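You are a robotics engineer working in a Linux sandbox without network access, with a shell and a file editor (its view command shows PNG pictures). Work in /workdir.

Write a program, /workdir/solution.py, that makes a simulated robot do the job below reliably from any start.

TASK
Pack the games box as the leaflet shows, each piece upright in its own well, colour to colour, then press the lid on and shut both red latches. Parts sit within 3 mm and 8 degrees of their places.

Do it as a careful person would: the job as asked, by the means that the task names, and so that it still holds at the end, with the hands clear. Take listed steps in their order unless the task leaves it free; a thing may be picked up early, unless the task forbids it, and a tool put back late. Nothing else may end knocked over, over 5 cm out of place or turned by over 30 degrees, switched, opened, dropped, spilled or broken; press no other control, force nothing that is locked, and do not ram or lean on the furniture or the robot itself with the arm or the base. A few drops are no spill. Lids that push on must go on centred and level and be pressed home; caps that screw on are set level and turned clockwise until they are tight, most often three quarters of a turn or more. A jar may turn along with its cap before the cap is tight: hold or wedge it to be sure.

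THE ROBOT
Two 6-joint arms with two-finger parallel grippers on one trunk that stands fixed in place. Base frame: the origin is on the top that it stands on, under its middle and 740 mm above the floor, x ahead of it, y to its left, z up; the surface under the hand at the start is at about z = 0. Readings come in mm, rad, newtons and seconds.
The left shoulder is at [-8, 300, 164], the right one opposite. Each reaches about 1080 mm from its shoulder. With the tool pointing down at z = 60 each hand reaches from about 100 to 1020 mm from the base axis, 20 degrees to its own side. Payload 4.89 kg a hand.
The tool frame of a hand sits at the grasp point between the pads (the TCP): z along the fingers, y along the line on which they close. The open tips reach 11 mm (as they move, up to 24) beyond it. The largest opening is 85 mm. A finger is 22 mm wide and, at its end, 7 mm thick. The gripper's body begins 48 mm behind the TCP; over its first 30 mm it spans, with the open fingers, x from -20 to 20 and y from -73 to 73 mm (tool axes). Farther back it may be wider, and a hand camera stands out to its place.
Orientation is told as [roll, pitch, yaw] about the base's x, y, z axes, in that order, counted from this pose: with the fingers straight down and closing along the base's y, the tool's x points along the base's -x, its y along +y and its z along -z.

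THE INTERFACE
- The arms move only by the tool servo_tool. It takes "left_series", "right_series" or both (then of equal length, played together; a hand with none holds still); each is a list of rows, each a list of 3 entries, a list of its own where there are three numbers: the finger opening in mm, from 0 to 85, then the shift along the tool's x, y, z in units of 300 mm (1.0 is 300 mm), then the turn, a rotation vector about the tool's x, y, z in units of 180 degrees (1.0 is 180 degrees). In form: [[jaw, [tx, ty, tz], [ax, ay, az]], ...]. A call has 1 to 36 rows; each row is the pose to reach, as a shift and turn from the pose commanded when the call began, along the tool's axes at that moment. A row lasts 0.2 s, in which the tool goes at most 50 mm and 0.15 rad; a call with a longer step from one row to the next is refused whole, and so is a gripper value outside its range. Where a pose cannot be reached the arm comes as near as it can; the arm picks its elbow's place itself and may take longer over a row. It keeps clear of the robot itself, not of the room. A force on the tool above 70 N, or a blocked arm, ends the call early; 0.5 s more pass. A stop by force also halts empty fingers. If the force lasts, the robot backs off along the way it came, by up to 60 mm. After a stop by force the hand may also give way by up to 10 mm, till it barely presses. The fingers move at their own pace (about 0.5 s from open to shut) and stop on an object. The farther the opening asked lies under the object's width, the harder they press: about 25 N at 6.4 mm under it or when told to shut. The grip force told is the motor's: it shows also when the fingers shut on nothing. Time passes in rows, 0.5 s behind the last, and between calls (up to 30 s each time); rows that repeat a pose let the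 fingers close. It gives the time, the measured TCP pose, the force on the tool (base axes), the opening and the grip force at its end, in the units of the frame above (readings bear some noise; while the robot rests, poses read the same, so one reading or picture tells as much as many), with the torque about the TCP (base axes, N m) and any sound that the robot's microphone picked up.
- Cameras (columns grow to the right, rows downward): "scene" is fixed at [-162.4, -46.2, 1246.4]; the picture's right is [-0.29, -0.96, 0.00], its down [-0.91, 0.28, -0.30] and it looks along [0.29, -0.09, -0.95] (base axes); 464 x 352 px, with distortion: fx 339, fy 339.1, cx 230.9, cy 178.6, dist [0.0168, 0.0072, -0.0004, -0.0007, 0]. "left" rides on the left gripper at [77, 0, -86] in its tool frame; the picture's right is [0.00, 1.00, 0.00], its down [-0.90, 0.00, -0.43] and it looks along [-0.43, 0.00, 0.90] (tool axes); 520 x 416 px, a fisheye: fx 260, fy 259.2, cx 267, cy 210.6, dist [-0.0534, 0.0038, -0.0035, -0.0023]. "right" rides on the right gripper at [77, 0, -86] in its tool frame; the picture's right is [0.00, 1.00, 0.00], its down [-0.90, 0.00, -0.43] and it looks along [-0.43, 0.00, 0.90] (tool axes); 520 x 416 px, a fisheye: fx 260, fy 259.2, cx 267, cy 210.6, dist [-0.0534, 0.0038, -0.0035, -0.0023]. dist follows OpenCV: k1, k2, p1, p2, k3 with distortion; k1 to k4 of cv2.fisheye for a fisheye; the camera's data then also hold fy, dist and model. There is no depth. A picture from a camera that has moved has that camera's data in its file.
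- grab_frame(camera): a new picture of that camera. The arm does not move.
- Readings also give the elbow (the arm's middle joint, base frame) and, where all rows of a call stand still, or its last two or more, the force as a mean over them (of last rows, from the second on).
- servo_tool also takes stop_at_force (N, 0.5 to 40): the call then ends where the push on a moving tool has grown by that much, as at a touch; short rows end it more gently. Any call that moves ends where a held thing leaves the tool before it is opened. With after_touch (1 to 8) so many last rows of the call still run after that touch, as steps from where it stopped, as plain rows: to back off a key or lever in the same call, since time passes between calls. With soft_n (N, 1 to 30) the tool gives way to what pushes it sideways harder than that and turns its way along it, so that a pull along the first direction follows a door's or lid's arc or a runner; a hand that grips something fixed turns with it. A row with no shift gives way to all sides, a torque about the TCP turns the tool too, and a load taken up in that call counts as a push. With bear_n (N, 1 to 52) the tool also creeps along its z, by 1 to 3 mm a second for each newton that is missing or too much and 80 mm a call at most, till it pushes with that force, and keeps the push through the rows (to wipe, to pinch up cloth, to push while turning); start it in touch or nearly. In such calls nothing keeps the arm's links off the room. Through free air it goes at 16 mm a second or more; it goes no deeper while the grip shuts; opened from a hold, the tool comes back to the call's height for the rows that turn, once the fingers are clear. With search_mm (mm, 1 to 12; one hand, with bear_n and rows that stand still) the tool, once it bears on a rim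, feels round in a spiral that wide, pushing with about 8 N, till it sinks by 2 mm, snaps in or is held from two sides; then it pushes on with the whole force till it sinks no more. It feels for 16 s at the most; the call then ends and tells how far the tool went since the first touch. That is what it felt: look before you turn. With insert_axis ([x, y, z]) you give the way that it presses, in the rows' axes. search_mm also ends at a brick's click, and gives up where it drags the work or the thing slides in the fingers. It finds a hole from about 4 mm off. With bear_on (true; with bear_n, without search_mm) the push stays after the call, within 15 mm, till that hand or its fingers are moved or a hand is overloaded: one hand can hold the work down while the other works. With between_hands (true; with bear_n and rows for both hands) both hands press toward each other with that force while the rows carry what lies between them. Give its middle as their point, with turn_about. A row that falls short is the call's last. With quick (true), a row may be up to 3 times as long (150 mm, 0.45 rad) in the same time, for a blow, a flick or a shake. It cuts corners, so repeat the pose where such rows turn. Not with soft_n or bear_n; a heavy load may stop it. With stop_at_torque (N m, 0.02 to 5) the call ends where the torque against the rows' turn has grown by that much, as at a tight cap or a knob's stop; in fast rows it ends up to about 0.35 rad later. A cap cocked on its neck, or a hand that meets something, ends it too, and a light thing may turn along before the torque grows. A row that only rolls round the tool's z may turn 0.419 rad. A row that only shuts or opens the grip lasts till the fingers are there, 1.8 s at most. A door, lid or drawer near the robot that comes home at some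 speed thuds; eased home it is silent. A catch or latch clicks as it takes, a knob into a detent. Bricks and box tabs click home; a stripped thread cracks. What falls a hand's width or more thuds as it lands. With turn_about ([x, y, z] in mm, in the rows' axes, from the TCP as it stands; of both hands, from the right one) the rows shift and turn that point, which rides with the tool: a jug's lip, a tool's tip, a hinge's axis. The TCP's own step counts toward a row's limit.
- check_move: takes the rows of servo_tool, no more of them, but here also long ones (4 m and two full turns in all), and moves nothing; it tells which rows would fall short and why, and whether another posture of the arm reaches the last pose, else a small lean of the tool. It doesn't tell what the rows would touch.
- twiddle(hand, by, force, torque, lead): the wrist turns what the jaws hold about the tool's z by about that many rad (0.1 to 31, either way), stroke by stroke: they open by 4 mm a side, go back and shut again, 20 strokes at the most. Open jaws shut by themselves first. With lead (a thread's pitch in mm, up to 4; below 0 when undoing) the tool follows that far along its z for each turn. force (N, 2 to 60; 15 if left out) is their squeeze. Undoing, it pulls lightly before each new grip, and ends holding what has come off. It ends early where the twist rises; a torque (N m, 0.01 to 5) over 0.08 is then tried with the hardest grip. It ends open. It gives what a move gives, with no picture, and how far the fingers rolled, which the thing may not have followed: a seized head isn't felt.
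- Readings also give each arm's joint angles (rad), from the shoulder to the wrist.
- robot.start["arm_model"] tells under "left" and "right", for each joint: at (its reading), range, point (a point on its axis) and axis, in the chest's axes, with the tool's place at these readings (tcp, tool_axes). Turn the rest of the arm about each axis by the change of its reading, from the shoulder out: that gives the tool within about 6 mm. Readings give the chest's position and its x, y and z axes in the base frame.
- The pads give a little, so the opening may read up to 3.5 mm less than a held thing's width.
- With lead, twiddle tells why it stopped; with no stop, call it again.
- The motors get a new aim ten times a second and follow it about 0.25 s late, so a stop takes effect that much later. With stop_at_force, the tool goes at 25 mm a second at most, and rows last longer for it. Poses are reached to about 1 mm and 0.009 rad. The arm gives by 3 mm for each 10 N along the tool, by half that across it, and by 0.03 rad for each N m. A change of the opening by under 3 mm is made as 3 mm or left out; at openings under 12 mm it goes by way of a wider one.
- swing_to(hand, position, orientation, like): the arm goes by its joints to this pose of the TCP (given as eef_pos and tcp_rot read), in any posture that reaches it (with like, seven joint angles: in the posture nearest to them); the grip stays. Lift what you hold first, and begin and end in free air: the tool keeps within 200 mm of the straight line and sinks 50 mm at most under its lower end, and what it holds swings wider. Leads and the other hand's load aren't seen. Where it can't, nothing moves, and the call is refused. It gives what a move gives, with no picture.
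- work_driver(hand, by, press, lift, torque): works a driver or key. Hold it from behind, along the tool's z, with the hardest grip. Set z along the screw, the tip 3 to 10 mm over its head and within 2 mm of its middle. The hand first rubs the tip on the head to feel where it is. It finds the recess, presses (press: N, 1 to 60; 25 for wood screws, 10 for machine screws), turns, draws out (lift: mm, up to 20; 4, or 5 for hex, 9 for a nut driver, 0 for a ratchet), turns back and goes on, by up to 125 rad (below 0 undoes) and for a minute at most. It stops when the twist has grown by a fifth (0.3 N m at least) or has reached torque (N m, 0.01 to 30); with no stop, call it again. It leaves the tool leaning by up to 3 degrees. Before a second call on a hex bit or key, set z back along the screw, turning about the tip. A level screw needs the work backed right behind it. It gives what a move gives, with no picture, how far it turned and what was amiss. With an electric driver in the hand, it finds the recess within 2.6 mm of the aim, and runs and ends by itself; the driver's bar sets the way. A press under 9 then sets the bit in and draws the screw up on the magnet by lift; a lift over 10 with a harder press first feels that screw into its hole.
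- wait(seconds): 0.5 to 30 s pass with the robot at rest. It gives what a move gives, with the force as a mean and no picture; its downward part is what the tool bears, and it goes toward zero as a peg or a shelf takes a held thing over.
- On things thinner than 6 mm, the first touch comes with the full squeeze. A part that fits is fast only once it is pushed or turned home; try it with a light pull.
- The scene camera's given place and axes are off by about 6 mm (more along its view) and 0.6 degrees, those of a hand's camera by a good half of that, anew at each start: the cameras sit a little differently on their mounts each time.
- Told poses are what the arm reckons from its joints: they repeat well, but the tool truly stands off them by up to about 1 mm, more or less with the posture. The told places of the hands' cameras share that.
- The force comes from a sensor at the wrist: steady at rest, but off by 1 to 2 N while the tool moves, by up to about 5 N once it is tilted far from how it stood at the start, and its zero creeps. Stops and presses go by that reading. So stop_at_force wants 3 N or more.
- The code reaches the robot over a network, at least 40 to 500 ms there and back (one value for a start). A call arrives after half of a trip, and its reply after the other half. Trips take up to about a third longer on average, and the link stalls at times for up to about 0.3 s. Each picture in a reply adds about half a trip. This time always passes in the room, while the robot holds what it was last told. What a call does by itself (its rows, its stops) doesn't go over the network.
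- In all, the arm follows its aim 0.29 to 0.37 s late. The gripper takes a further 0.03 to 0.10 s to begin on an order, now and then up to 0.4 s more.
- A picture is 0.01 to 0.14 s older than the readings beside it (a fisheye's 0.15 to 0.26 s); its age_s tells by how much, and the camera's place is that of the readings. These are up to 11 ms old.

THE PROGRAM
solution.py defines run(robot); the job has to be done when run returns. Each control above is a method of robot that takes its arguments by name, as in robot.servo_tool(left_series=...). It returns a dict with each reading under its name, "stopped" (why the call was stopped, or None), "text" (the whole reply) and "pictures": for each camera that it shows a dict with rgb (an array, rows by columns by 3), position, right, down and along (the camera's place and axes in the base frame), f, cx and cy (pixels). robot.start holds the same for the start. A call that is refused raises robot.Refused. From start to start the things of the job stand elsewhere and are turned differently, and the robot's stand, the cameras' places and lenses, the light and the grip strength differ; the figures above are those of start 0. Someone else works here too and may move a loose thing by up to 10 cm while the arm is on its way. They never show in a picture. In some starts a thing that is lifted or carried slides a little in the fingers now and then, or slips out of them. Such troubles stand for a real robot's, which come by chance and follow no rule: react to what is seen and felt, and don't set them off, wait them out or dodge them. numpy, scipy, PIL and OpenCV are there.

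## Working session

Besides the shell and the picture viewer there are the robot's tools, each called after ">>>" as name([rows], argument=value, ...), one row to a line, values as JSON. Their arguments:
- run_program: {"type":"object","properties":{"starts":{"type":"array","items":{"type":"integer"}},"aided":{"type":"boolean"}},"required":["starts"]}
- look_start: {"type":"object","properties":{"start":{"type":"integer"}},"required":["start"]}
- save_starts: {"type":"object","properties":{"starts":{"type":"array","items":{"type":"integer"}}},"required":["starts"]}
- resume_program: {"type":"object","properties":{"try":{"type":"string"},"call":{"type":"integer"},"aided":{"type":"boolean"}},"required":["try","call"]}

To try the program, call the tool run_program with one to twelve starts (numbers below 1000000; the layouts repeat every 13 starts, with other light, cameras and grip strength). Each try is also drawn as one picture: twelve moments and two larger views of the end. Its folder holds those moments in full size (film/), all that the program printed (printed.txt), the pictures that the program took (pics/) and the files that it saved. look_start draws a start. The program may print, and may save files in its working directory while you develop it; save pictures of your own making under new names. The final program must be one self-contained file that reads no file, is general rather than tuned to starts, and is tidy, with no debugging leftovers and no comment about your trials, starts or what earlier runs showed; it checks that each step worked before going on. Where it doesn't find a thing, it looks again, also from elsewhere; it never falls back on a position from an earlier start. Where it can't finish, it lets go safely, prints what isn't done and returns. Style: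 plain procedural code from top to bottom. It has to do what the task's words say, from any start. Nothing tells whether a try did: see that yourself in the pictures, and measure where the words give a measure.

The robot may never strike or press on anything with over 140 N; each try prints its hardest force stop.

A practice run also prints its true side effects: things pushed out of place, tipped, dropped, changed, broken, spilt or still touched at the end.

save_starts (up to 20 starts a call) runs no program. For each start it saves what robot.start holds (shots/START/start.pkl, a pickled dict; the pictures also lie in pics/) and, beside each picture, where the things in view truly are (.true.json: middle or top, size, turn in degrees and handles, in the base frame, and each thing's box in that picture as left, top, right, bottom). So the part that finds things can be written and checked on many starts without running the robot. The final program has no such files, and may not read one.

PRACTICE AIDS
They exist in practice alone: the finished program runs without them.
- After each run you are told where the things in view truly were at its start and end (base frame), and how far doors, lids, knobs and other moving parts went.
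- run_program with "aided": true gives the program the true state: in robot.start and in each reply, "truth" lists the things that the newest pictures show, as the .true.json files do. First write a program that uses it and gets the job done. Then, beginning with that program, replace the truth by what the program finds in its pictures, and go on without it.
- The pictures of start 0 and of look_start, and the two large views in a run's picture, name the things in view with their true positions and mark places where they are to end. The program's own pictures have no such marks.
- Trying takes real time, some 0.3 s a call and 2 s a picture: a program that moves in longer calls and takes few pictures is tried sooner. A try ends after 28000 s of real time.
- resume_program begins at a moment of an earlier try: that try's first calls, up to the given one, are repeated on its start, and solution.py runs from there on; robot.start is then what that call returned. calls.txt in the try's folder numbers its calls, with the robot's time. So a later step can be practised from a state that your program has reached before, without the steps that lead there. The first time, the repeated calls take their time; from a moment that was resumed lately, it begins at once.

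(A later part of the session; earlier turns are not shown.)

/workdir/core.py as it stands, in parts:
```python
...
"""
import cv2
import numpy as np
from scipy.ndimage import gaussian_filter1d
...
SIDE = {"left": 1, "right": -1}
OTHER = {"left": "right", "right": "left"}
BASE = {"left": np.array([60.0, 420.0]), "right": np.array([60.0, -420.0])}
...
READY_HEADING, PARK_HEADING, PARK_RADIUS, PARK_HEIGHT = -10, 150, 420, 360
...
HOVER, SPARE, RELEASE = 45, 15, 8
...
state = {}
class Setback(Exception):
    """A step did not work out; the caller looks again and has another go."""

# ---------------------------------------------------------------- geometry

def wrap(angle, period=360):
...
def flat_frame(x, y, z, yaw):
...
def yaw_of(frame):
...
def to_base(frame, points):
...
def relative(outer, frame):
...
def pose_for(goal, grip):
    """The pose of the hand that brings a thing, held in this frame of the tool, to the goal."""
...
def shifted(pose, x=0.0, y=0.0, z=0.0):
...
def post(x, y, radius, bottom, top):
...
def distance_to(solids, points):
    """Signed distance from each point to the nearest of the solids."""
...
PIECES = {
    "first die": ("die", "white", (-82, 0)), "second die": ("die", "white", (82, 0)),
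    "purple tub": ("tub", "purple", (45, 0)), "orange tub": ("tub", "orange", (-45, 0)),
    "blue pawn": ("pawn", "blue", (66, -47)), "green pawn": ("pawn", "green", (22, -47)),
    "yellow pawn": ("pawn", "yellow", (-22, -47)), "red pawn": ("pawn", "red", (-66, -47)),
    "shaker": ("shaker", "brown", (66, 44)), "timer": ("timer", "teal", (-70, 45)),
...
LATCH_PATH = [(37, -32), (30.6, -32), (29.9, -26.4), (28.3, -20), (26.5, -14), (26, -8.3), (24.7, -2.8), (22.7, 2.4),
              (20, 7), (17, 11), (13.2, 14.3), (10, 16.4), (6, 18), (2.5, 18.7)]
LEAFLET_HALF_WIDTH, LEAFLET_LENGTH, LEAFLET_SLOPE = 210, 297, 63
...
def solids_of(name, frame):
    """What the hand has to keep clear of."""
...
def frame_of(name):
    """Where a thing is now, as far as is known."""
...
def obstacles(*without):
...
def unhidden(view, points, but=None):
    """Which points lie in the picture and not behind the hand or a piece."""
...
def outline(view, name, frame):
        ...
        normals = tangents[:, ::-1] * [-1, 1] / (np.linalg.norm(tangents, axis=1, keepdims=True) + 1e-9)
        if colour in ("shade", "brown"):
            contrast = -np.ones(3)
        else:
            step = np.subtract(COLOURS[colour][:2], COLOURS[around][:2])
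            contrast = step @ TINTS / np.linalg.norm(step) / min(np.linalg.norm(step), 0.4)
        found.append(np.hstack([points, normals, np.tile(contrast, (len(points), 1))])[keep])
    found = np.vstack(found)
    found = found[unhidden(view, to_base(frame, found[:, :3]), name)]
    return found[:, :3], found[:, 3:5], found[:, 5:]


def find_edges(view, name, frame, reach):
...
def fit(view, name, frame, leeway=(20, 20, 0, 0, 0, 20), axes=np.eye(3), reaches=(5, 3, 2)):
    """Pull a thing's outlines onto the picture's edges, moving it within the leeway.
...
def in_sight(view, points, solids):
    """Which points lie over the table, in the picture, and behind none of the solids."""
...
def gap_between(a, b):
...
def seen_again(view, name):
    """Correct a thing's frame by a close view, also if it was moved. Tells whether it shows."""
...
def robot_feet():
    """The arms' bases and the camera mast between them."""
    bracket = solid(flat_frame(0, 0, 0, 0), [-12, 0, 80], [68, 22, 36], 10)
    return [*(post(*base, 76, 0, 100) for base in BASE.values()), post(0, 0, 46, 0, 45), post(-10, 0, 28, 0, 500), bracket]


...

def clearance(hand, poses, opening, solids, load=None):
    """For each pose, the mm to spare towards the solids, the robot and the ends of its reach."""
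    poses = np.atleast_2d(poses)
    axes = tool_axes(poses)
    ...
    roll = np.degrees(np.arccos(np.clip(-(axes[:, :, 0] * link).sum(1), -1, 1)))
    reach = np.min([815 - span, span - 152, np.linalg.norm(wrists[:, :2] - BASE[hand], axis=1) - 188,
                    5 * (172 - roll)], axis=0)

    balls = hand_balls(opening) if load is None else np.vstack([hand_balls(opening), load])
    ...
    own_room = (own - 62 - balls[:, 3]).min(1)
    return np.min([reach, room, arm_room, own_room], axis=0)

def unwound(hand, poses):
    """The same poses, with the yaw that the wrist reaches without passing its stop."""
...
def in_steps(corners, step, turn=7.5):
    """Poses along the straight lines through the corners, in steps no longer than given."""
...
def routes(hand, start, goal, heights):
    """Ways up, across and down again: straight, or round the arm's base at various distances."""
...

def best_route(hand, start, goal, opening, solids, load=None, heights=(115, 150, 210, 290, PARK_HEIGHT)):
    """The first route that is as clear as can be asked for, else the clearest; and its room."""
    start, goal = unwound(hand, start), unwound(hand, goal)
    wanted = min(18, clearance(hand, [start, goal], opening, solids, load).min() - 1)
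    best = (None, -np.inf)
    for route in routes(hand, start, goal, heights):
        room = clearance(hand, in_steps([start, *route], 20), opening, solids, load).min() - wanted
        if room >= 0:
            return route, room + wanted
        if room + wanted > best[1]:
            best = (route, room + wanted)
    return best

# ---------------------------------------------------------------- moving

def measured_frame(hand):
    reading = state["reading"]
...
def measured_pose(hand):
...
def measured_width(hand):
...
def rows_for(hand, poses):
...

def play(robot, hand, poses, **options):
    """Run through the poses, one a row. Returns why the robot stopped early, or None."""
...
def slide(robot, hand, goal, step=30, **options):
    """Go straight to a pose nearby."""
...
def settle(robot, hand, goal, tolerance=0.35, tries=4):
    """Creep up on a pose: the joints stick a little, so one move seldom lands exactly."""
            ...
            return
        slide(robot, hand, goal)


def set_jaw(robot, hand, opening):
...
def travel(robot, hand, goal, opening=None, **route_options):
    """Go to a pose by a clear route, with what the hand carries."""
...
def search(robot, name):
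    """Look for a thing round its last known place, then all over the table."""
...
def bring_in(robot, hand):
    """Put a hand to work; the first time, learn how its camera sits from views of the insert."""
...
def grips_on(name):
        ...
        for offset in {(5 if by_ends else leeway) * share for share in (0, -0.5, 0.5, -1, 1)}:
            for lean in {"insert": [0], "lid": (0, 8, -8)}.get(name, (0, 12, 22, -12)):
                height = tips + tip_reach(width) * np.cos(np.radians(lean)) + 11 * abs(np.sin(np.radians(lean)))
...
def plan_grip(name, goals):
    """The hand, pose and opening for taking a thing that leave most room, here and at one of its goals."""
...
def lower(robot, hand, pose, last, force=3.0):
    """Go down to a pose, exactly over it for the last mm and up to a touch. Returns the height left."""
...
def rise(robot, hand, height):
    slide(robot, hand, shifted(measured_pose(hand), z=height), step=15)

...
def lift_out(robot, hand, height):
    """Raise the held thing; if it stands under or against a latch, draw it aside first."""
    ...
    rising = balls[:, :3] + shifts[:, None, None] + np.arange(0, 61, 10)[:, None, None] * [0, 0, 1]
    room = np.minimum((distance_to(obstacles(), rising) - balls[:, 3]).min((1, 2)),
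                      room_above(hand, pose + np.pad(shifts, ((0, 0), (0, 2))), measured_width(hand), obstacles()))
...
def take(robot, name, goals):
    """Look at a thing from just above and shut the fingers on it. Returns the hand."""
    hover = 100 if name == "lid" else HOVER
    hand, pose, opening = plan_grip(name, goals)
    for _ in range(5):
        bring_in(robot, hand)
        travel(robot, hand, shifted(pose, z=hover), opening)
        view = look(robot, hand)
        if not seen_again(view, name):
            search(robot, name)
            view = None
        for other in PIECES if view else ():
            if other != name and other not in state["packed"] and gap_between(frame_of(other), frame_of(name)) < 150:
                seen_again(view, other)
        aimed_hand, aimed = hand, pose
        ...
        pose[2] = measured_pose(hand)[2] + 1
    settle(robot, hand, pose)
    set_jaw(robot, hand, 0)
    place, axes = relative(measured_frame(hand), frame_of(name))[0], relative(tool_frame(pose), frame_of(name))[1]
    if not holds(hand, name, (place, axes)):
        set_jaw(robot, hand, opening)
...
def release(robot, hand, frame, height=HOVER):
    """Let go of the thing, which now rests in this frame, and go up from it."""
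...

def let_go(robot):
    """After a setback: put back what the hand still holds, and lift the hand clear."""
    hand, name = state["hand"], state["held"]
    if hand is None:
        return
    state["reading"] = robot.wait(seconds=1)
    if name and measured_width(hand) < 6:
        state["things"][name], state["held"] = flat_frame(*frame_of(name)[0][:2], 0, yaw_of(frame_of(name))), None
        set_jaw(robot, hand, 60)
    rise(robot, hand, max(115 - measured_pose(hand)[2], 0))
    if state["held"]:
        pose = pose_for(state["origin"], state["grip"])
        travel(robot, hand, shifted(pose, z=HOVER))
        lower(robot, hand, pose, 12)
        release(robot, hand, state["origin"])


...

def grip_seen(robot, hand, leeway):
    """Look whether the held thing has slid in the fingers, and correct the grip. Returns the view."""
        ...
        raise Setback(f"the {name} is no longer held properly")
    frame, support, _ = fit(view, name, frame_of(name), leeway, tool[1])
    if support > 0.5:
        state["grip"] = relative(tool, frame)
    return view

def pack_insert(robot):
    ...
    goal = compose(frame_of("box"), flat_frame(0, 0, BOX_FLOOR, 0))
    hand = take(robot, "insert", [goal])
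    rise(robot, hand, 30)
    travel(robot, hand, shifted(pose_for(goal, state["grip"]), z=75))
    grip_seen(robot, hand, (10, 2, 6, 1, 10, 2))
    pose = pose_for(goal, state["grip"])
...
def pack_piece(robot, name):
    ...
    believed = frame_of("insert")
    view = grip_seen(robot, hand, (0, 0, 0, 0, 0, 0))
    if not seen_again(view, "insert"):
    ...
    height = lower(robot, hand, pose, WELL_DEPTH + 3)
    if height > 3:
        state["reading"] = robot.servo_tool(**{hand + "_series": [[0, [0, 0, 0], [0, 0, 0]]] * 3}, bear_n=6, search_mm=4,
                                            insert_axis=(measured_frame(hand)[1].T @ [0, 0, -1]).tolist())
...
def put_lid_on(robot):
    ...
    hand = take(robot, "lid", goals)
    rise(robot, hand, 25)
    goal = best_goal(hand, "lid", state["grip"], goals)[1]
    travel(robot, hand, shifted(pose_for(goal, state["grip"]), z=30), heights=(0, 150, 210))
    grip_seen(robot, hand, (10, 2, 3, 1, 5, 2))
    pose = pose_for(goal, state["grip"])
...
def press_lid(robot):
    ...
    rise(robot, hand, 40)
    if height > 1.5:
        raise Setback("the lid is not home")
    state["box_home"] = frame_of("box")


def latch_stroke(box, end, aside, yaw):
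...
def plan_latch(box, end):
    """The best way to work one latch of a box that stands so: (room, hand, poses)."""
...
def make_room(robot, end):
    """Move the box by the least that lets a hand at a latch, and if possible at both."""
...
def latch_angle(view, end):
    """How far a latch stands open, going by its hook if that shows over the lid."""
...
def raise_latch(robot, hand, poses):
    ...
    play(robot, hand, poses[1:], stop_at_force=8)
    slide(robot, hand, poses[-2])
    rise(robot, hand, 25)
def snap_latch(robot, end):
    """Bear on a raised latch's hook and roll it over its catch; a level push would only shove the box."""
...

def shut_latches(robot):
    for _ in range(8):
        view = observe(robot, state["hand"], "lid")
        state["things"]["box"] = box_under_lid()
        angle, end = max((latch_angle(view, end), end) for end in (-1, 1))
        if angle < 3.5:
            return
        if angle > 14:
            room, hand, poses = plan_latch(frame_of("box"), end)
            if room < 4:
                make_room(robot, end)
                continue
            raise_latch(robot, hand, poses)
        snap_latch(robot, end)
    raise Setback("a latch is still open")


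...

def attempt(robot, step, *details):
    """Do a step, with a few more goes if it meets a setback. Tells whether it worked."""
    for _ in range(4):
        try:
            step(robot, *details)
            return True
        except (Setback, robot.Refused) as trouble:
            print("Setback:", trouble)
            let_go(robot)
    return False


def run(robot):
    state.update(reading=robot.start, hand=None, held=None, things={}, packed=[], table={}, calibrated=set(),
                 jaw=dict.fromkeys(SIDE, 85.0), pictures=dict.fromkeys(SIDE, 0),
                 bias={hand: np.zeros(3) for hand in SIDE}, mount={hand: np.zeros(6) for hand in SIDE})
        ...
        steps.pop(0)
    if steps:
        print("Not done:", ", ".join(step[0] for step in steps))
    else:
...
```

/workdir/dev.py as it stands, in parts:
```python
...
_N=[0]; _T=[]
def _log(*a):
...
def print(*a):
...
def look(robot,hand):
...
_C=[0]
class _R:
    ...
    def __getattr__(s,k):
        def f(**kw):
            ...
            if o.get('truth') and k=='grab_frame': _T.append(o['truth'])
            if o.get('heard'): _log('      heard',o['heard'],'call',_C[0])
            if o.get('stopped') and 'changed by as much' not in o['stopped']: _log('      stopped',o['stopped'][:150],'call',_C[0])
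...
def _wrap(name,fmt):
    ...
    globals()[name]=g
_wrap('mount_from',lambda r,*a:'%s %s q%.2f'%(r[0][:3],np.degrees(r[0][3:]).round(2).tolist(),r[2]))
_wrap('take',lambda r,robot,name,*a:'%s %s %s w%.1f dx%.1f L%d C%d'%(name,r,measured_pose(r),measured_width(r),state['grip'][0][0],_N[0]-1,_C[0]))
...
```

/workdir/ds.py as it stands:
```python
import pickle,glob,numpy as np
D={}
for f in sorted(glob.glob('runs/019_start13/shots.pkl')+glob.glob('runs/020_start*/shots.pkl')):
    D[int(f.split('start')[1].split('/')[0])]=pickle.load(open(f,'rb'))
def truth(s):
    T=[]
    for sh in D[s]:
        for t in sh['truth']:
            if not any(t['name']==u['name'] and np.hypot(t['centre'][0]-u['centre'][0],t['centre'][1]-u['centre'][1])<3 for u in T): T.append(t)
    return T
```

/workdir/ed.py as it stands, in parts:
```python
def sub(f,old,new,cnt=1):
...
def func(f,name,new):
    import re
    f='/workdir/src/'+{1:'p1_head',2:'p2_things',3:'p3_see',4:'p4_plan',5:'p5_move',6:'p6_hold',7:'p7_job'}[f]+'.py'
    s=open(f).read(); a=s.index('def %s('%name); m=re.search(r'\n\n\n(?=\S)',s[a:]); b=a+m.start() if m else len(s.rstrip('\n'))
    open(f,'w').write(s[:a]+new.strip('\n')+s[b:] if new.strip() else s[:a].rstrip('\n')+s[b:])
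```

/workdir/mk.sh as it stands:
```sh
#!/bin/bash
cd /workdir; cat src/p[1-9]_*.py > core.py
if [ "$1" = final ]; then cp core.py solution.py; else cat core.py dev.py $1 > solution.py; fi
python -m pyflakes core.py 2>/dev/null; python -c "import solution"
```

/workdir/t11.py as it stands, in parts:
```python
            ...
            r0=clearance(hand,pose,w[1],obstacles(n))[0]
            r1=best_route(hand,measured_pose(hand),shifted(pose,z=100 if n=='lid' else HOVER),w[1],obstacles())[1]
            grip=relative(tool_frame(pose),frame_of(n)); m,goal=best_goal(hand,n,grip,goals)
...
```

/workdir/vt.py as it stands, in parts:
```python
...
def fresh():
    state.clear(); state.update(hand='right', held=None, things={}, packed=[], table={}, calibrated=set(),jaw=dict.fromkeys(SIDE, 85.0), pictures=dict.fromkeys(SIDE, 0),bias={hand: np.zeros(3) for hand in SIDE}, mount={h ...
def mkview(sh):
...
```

```bash
cd /workdir && python - <<'E'
from ed import *
sub(1,'import cv2\n','import re\n\nimport cv2\n')
sub(1,'''# ---------------------------------------------------------------- geometry''','''class OutOfReach(Setback):
    """The robot cannot follow a planned move; nothing has moved."""


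# ---------------------------------------------------------------- geometry''')
sub(2,'(6, 18), (2.5, 18.7)]','(6, 18), (2.5, 18.7), (-0.5, 19)]')
sub(3,'''    found = found[unhidden(view, to_base(frame, found[:, :3]), name)]
''','''    found = found[unhidden(view, to_base(frame, found[:, :3]), name)]
    if name in PIECES and "box" in state["things"]:
        found = found[in_sight(view, to_base(frame, found[:, :3]), solids_of("box", frame_of("box")))]
''')
sub(4,'post(*base, 76, 0, 100) for base','post(*base, 92, 0, 125) for base')
sub(4,'''    reach = np.min([815 - span, span - 152, np.linalg.norm(wrists[:, :2] - BASE[hand], axis=1) - 188,
                    5 * (172 - roll)], axis=0)
''','''    bases = [np.linalg.norm(wrists[:, :2] - BASE[hand], axis=1) - 188,
             np.linalg.norm((poses[:, :2] + wrists[:, :2]) / 2 - BASE[OTHER[hand]], axis=1) - 128]
    barred = [np.linalg.norm(np.c_[poses[:, :3] - pose[:3], 2 * wrap(poses[:, 3:] - pose[3:])], axis=1) - 30
              for pose in state["barred"][hand]]
    reach = np.min([815 - span, span - 152, 5 * (172 - roll), *barred,
                    *np.interp(bases, [-100, 0, 32, 332], [-98, 2, 4, 304])], axis=0)
''')
sub(4,'''    return np.min([reach, room, arm_room, own_room], axis=0)''','''    headroom = np.minimum((points[..., 2] - balls[:, 3])[:, balls[:, 2] < -50].min(1), arm[..., 2].min(1) - 60)
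    return np.min([reach, room, arm_room, own_room, headroom], axis=0)''')
func(5,'play','''
def play(robot, hand, poses, checked=True, **options):
    """Run through the poses, one a row. Returns why the robot stopped early, or None."""
    poses = np.atleast_2d(poses)
    while len(poses):
        too_far = np.abs(poses[:36, 3:] - poses[0, 3:]).sum(1) > 165
        count = np.argmax(too_far) if too_far.any() else 36
        series = {hand + "_series": rows_for(hand, poses[:count])}
        short = checked and re.search(r"fall short: row (\\d+)", robot.check_move(**series)["text"])
        if short:
            state["barred"][hand].append(poses[int(short[1]) - 1])
            raise OutOfReach(f"the {hand} arm cannot go that way")
        state["reading"] = robot.servo_tool(**series, **options)
        stopped = state["reading"]["stopped"]
        if state["held"] and ("left the tool" in (stopped or "") or measured_width(hand) < 6):
            state["things"][state["held"]] = fallen(state["held"])
            name, state["held"] = state["held"], None
            raise Setback(f"the {name} slipped out of the fingers")
        if stopped:
            return stopped
        poses = poses[count:]
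    return None
''')
sub(5,'''def play(''','''def fallen(name):
    """A first guess at where a thing is that has just left the fingers."""
    frame = frame_of(name)
    return flat_frame(*frame[0][:2], 0, yaw_of(frame))


def play(''')
sub(5,'''            return
        slide(robot, hand, goal)''','''            return
        slide(robot, hand, goal, checked=False)''')
sub(6,'(0, 12, 22, -12))','(0, 12, 22, 30, -12, -22))')
sub(6,'z=height), step=15)','z=height), step=15, checked=False)')
sub(6,'''    room = np.minimum((distance_to(obstacles(), rising) - balls[:, 3]).min((1, 2)),''','''    room = np.minimum((distance_to(obstacles() + robot_feet(), rising) - balls[:, 3]).min((1, 2)),''')
sub(6,'''    settle(robot, hand, pose)
    set_jaw(robot, hand, 0)''','''    settle(robot, hand, pose)
    if np.linalg.norm(measured_pose(hand)[:3] - pose[:3]) > 2.5:
        raise Setback(f"the fingers did not get round the {name}")
    set_jaw(robot, hand, 0)''')
sub(6,'''    hand, pose, opening = plan_grip(name, goals)
    for _ in range(5):
        bring_in(robot, hand)
        travel(robot, hand, shifted(pose, z=hover), opening)
        view = look(robot, hand)
        if not seen_again(view, name):
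            search(robot, name)
            view = None
''','''    hand, pose, opening = plan_grip(name, goals)
    hidden = False
    for _ in range(5):
        bring_in(robot, hand)
        travel(robot, hand, shifted(pose, z=hover), opening)
        view = look(robot, hand)
        if not seen_again(view, name) and not hidden:
            believed = frame_of(name)
            search(robot, name)
            hidden, view = gap_between(believed, frame_of(name)) < 6, None
''')
func(6,'let_go','''
def let_go(robot):
    """After a setback: put back what the hand still holds, and lift the hand clear."""
    hand = state["hand"]
    if hand is None:
        return
    state["reading"] = robot.wait(seconds=1)
    if state["held"]:
        pose = pose_for(state["origin"], state["grip"])
        if gap_between(frame_of(state["held"]), state["origin"]) > 25:
            rise(robot, hand, max(115 - measured_pose(hand)[2], 0))
            travel(robot, hand, shifted(pose, z=HOVER))
        lower(robot, hand, pose, 12)
        release(robot, hand, state["origin"])
    rise(robot, hand, max(115 - measured_pose(hand)[2], 0))
''')
sub(7,'''    frame, support, _ = fit(view, name, frame_of(name), leeway, tool[1])
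    if support > 0.5:
        state["grip"] = relative(tool, frame)
    return view''','''    if name not in PIECES:
        fits = [fit(view, name, frame_of(name), (15, 2, 10, 1, 20, 2), tool[1], reaches) for reaches in ((5, 3, 2), (16, 10, 5, 3, 2))]
        frame, support, _ = max(fits, key=lambda result: result[1])
        if support > 0.5:
            state["grip"] = relative(tool, frame)
    return view''')
sub(7,'def grip_seen(robot, hand, leeway):','def grip_seen(robot, hand):')
sub(7,'grip_seen(robot, hand, (10, 2, 6, 1, 10, 2))','grip_seen(robot, hand)')
sub(7,'grip_seen(robot, hand, (0, 0, 0, 0, 0, 0))','grip_seen(robot, hand)')
sub(7,'grip_seen(robot, hand, (10, 2, 3, 1, 5, 2))','grip_seen(robot, hand)')
sub(7,'''    hand = take(robot, "insert", [goal])
    rise(robot, hand, 30)''','''    hand = take(robot, "insert", [goal])
    lift_out(robot, hand, 30)''')
sub(7,'''    rise(robot, hand, 25)
    goal = best_goal''','''    lift_out(robot, hand, 25)
    goal = best_goal''')
sub(7,'''    if height > 3:
        state["reading"] = robot.servo_tool(''','''    if height > 1.5:
        slide(robot, hand, shifted(pose, z=-1), step=1.2, stop_at_force=6)
        height = measured_pose(hand)[2] - pose[2]
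    if height > 1.5:
        state["reading"] = robot.servo_tool(''')
sub(7,'''    if height > 3:
        raise Setback(f"the {name} does not go into its well")''','''    if height > 7:
        raise Setback(f"the {name} does not go into its well")''')
sub(7,'''        if angle > 14:
            room, hand, poses = plan_latch(frame_of("box"), end)
            if room < 4:
                make_room(robot, end)
                continue
            raise_latch(robot, hand, poses)
        snap_latch(robot, end)
''','''        room, hand, poses = plan_latch(frame_of("box"), end)
        if angle < 14:
            snap_latch(robot, end)
        elif room < 4:
            make_room(robot, end)
        else:
            raise_latch(robot, hand, poses)
''')
sub(7,'''def shut_latches(robot):
    for _ in range(8):''','''def shut_latches(robot):
    for _ in range(10):''')
sub(7,'''        angle, end = max((latch_angle(view, end), end) for end in (-1, 1))
        if angle < 3.5:
            return
''','''        unshut = [(angle, end) for end in (-1, 1) for angle in [latch_angle(view, end)] if angle > 3.5]
        if not unshut:
            return
        angle, end = min(unshut)
''')
sub(7,'slide(robot, hand, poses[-2])','slide(robot, hand, poses[-3])')
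func(7,'attempt','''
def attempt(robot, step, *details):
    """Do a step, with a few more goes if it meets a setback. Tells whether it worked."""
    goes, upset = 4, False
    while goes > 0:
        try:
            if upset:
                let_go(robot)
            step(robot, *details)
            return True
        except (Setback, robot.Refused) as trouble:
            print("Setback:", trouble)
            goes, upset = goes - (0.25 if isinstance(trouble, OutOfReach) else 1), True
    return False
''')
sub(7,'''pictures=dict.fromkeys(SIDE, 0),''','''pictures=dict.fromkeys(SIDE, 0), barred={hand: [] for hand in SIDE},''')
sub(7,'''    if steps:
        print("Not''','''    attempt(robot, let_go)
    if steps:
        print("Not''')
E
sed -i 's/calibrated=set(),jaw/calibrated=set(),barred={h:[] for h in SIDE},upset=set(),jaw/; s/state.clear(); state.update(d\[.state.\])/fresh(); state.update(d["state"])/' vt.py
python - <<'E'
s=open('/workdir/dev.py').read()
s=s.replace("""_wrap('mount_from'""","""_wrap('fallen',lambda r,n:'%s at %s L%d C%d'%(n,frame_of(n)[0],_N[0]-1,_C[0]))
_wrap('mount_from'""")
s=s.replace("""            if o.get('heard')""","""            if k=='check_move' and 'fall short: row' in o['text']: _log('      short',o['text'][o['text'].index('fall short'):][:160],'at',measured_pose(state['hand'] or 'left'))
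            if o.get('heard')""")
open('/workdir/dev.py','w').write(s)
E
./mk.sh; python t11.py 2>&1 | cut -c1-420
```

```text
0 11 ins:R 91/28/21/5 fir:R30 5/27/27/6 sec:R 24/21/18/7 pur:R30 8/21/21/7 ora:R 22/27/32/6 blu:R 47/22/28/7 gre:R 34/22/28/6 yel:R 12/22/26/6 red:R22 13/13/13/6 sha:R12 17/17/17/5 tim:R 15/25/10/6 car:R 23/10/27/5 lid:Lo15 18/48/17/6 | latch [(78, 'l'), (12, 'r')]
1 11 ins:R 85/28/21/5 fir:R 41/34/18/7 sec:R30 10/10/12/5 pur:R 31/31/32/6 ora:R 19/31/32/6 blu:R 34/22/28/7 gre:L 17/18/20/6 yel:L 25/22/28/6 red:L 14/22/16/7 sha:L 38/28/27/6 tim:L 57/25/19/7 car:L 22/19/22/5 lid:L 13/22/17/5 | latch [(-13, 'l'), (72, 'l')]
2 13 ins:R 63/28/2/5 fir:R 17/26/18/7 sec:R12 8/20/20/7 pur:R 33/31/32/6 ora:R 22/31/32/6 blu:L 11/13/13/7 gre:L 42/22/28/6 yel:L-12 18/18/15/6 red:L 61/15/28/7 sha:R 12/12/12/6 tim:R 10/21/15/7 car:R 35/24/27/5 lid:L8 29/53/6/6 | latch [(48, 'r'), (78, 'l')]
3 14 ins:R 91/28/21/5 fir:R 39/34/18/7 sec:Lo5 14/12/12/7 pur:R 9/28/32/6 ora:R 14/14/14/6 blu:L 17/17/17/7 gre:L 19/22/28/6 yel:L 27/22/27/6 red:L 11/11/11/6 sha:L 40/13/27/6 tim:L 29/25/29/7 car:RE-22 12/18/18/6 lid:R 50/45/8/5 | latch [(78, 'r'), (77, 'r')]
4 12 ins:R 84/28/18/5 fir:L 14/30/18/7 sec:R 30/38/18/7 pur:R12 13/18/18/7 ora:R 17/31/32/6 blu:R 18/22/7/7 gre:R-12 17/7/14/6 yel:R 20/22/28/6 red:R 42/22/28/7 sha:R 54/28/27/6 tim:R 15/22/19/7 car:R12 13/13/13/6 lid:Lo15 19/49/17/6 | latch [(17, 'l'), (78, 'l')]
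5 10 ins:R 65/28/21/5 fir:R 52/34/18/7 sec:R 30/34/18/7 pur:R 57/31/32/6 ora:R 17/24/20/6 blu:R-12 16/17/17/7 gre:R-12 29/22/28/6 yel:R 15/15/15/6 red:R 21/22/28/7 sha:R 73/28/27/6 tim:R-12 29/11/0/7 car:Ro-3E 12/28/1/6 lid:Lo15 16/46/18/6 | latch [(58, 'r'), (78, 'l')]
6 9 ins:R 87/28/21/5 fir:R 57/34/18/7 sec:R12 18/25/25/7 pur:R-12 19/27/27/6 ora:R-12 18/17/16/6 blu:R 40/22/28/7 gre:R 35/22/28/6 yel:R 40/22/28/6 red:R 32/22/28/7 sha:R 50/28/27/6 tim:R 33/25/29/7 car:R 91/24/28/5 lid:R 21/17/-6/5 | latch [(-34, 'r'), (11, 'r')]
7 10 ins:R 91/28/21/5 fir:R 43/34/18/7 sec:R 31/34/18/7 pur:R 20/31/28/6 ora:R 42/31/32/6 blu:R 15/22/28/7 gre:R12 14/22/28/7 yel:R 45/22/28/6 red:R 26/22/28/7 sha:R12 19/19/19/6 tim:R 84/23/29/7 car:R 91/24/28/5 lid:L 15/45/17/5 | latch [(-7, 'l'), (23, 'r')]
8 9 ins:R 91/28/21/5 fir:R 9/19/18/7 sec:Ro11 5/19/-3/7 pur:R 17/31/32/6 ora:R 21/31/32/6 blu:R 38/22/28/7 gre:R-22 11/13/13/6 yel:R-12 11/20/20/6 red:R-22 22/22/28/6 sha:R 19/19/19/6 tim:R 12/22/22/7 car:R 11/24/27/5 lid:R 55/41/9/5 | latch [(38, 'r'), (-28, 'r')]
9 9 ins:R 91/28/21/5 fir:R 25/34/18/7 sec:R-22 15/20/20/7 pur:R 38/31/32/6 ora:R-12 13/21/21/6 blu:R 13/22/11/7 gre:R12 17/11/28/7 yel:R 12/22/28/6 red:R 15/22/28/7 sha:R 13/28/27/6 tim:R 16/25/29/7 car:R 70/24/27/5 lid:Lo15 16/46/17/6 | latch [(71, 'r'), (78, 'l')]
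11 9 ins:R 71/28/21/5 fir:R 12/25/18/7 sec:R 20/34/18/7 pur:R 18/31/32/6 ora:R 17/31/32/6 blu:R12 47/22/24/6 gre:R 27/22/28/6 yel:R 18/22/28/6 red:R 30/22/28/7 sha:R 80/28/27/6 tim:R12 12/20/20/6 car:R 15/24/27/5 lid:L 27/58/18/5 | latch [(24, 'l'), (78, 'l')]
12 9 ins:R 88/28/17/5 fir:R 31/34/18/7 sec:R12 18/27/28/7 pur:Ro-3 8/27/26/6 ora:R 16/31/32/6 blu:R 17/22/28/6 gre:L-12 2/2/2/6 yel:L 17/16/17/6 red:L 27/22/28/7 sha:L 27/28/27/6 tim:L 35/25/29/7 car:L 25/24/14/5 lid:L8 28/42/6/6 | latch [(78, 'r'), (78, 'l')]
```

```bash
cd /workdir && python - <<'E'
from ed import *
sub(4,'''def clearance(hand, poses, opening, solids, load=None):
    """For each pose, the mm to spare towards the solids, the robot and the ends of its reach."""''','''def margins(hand, poses, opening, solids, load=None):
    """For each pose, the mm to spare towards the ends of the arm's reach, the robot itself and the solids."""''')
sub(4,'''    return np.min([reach, room, arm_room, own_room, headroom], axis=0)''','''    return np.array([reach, own_room, np.min([room, arm_room, headroom], axis=0)])


def clearance(hand, poses, opening, solids, load=None):
    return margins(hand, poses, opening, solids, load).min(0)''')
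func(4,'best_route','''
def best_route(hand, start, goal, opening, solids, load=None, heights=(115, 150, 210, 290, PARK_HEIGHT)):
    """The first route that is as clear as can be asked for, else the clearest; and its room."""
    ends = unwound(hand, [start, goal])
    at_ends = margins(hand, ends, opening, solids, load)[:, None]
    best = (-np.inf,)
    for route in routes(hand, *ends, heights):
        poses = in_steps([ends[0], *route], 20)
        room = margins(hand, poses, opening, solids, load)
        from_ends = np.linalg.norm(poses[:, None, :3] - ends[:, :3], axis=2)
        wanted = np.minimum((at_ends + 0.06 * from_ends).min(2) - 2, [[6], [12], [18]])
        best = max(best, ((room - wanted).min(), route, room.min()), key=lambda option: option[0])
        if best[0] >= 0:
            break
    return best[1:]
''')
E
./mk.sh; python t11.py 2 5 12 6 8 1 2>&1 | cut -c1-420
```

```text
Traceback (most recent call last):
  File "/workdir/t11.py", line 7, in <module>
    fresh(); state['things']=dict(TH[s]); state['reading']={}; t0=time.time()
                                  ~~^^^
KeyError: 2
```

```bash
cd /workdir && python t11.py 15 18 25 19 21 14 2>&1 | cut -c1-420
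```

```text
2 14 ins:R 63/28/2/5 fir:R 17/26/18/7 sec:R12 8/20/20/7 pur:R 33/31/32/6 ora:R 22/31/32/6 blu:L 11/13/13/7 gre:L 42/22/28/6 yel:L-12 18/18/15/6 red:L 61/15/28/7 sha:R 12/12/12/6 tim:R 10/21/22/7 car:R 35/24/27/5 lid:L8 29/53/6/6 | latch [(48, 'r'), (78, 'l')]
5 12 ins:R 65/28/21/5 fir:R 52/34/18/7 sec:R 30/34/18/7 pur:R 57/31/32/6 ora:R 17/24/20/6 blu:R-12 16/17/17/7 gre:R-12 29/22/28/6 yel:R 15/15/15/6 red:R 21/22/28/7 sha:R 73/28/27/6 tim:R-12 29/11/0/7 car:Ro-3E 12/28/1/6 lid:Lo15 16/46/14/6 | latch [(58, 'r'), (78, 'l')]
12 13 ins:R 88/28/17/5 fir:R 31/34/18/7 sec:R12 18/27/28/7 pur:Ro-3 8/27/26/6 ora:R 16/31/32/6 blu:R 17/22/28/6 gre:L-12 2/2/2/6 yel:L 17/17/17/6 red:L 27/22/28/7 sha:L 27/18/27/6 tim:L 35/25/29/7 car:L 25/24/14/5 lid:L8 28/42/7/6 | latch [(78, 'r'), (78, 'l')]
6 12 ins:R 87/28/21/5 fir:R 57/34/18/7 sec:R12 18/25/25/7 pur:R-12 19/27/27/6 ora:R-12 18/17/16/6 blu:R 40/22/28/7 gre:R 35/22/28/6 yel:R 40/22/28/6 red:R 32/22/28/7 sha:R 50/28/27/6 tim:R 33/25/29/7 car:R 91/24/28/5 lid:R 21/17/-6/5 | latch [(-34, 'r'), (11, 'r')]
8 9 ins:R 91/28/21/5 fir:R 9/19/18/7 sec:Ro11 5/19/-3/7 pur:R 17/31/32/6 ora:R 21/31/32/6 blu:R 38/22/28/7 gre:R-22 11/13/13/6 yel:R-12 11/20/20/6 red:R-22 22/22/17/6 sha:R 19/19/19/6 tim:R 12/22/22/7 car:R 11/24/27/5 lid:R 55/41/9/5 | latch [(38, 'r'), (-28, 'r')]
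1 13 ins:R 85/28/21/5 fir:R 41/34/18/7 sec:R30 10/10/12/5 pur:R 31/31/32/6 ora:R 19/31/32/6 blu:R 34/22/28/7 gre:L 17/18/20/6 yel:L 25/22/28/6 red:L 14/22/16/7 sha:L 38/28/27/6 tim:L 57/25/19/7 car:L 22/19/22/5 lid:L 13/22/17/5 | latch [(-13, 'l'), (72, 'l')]
```

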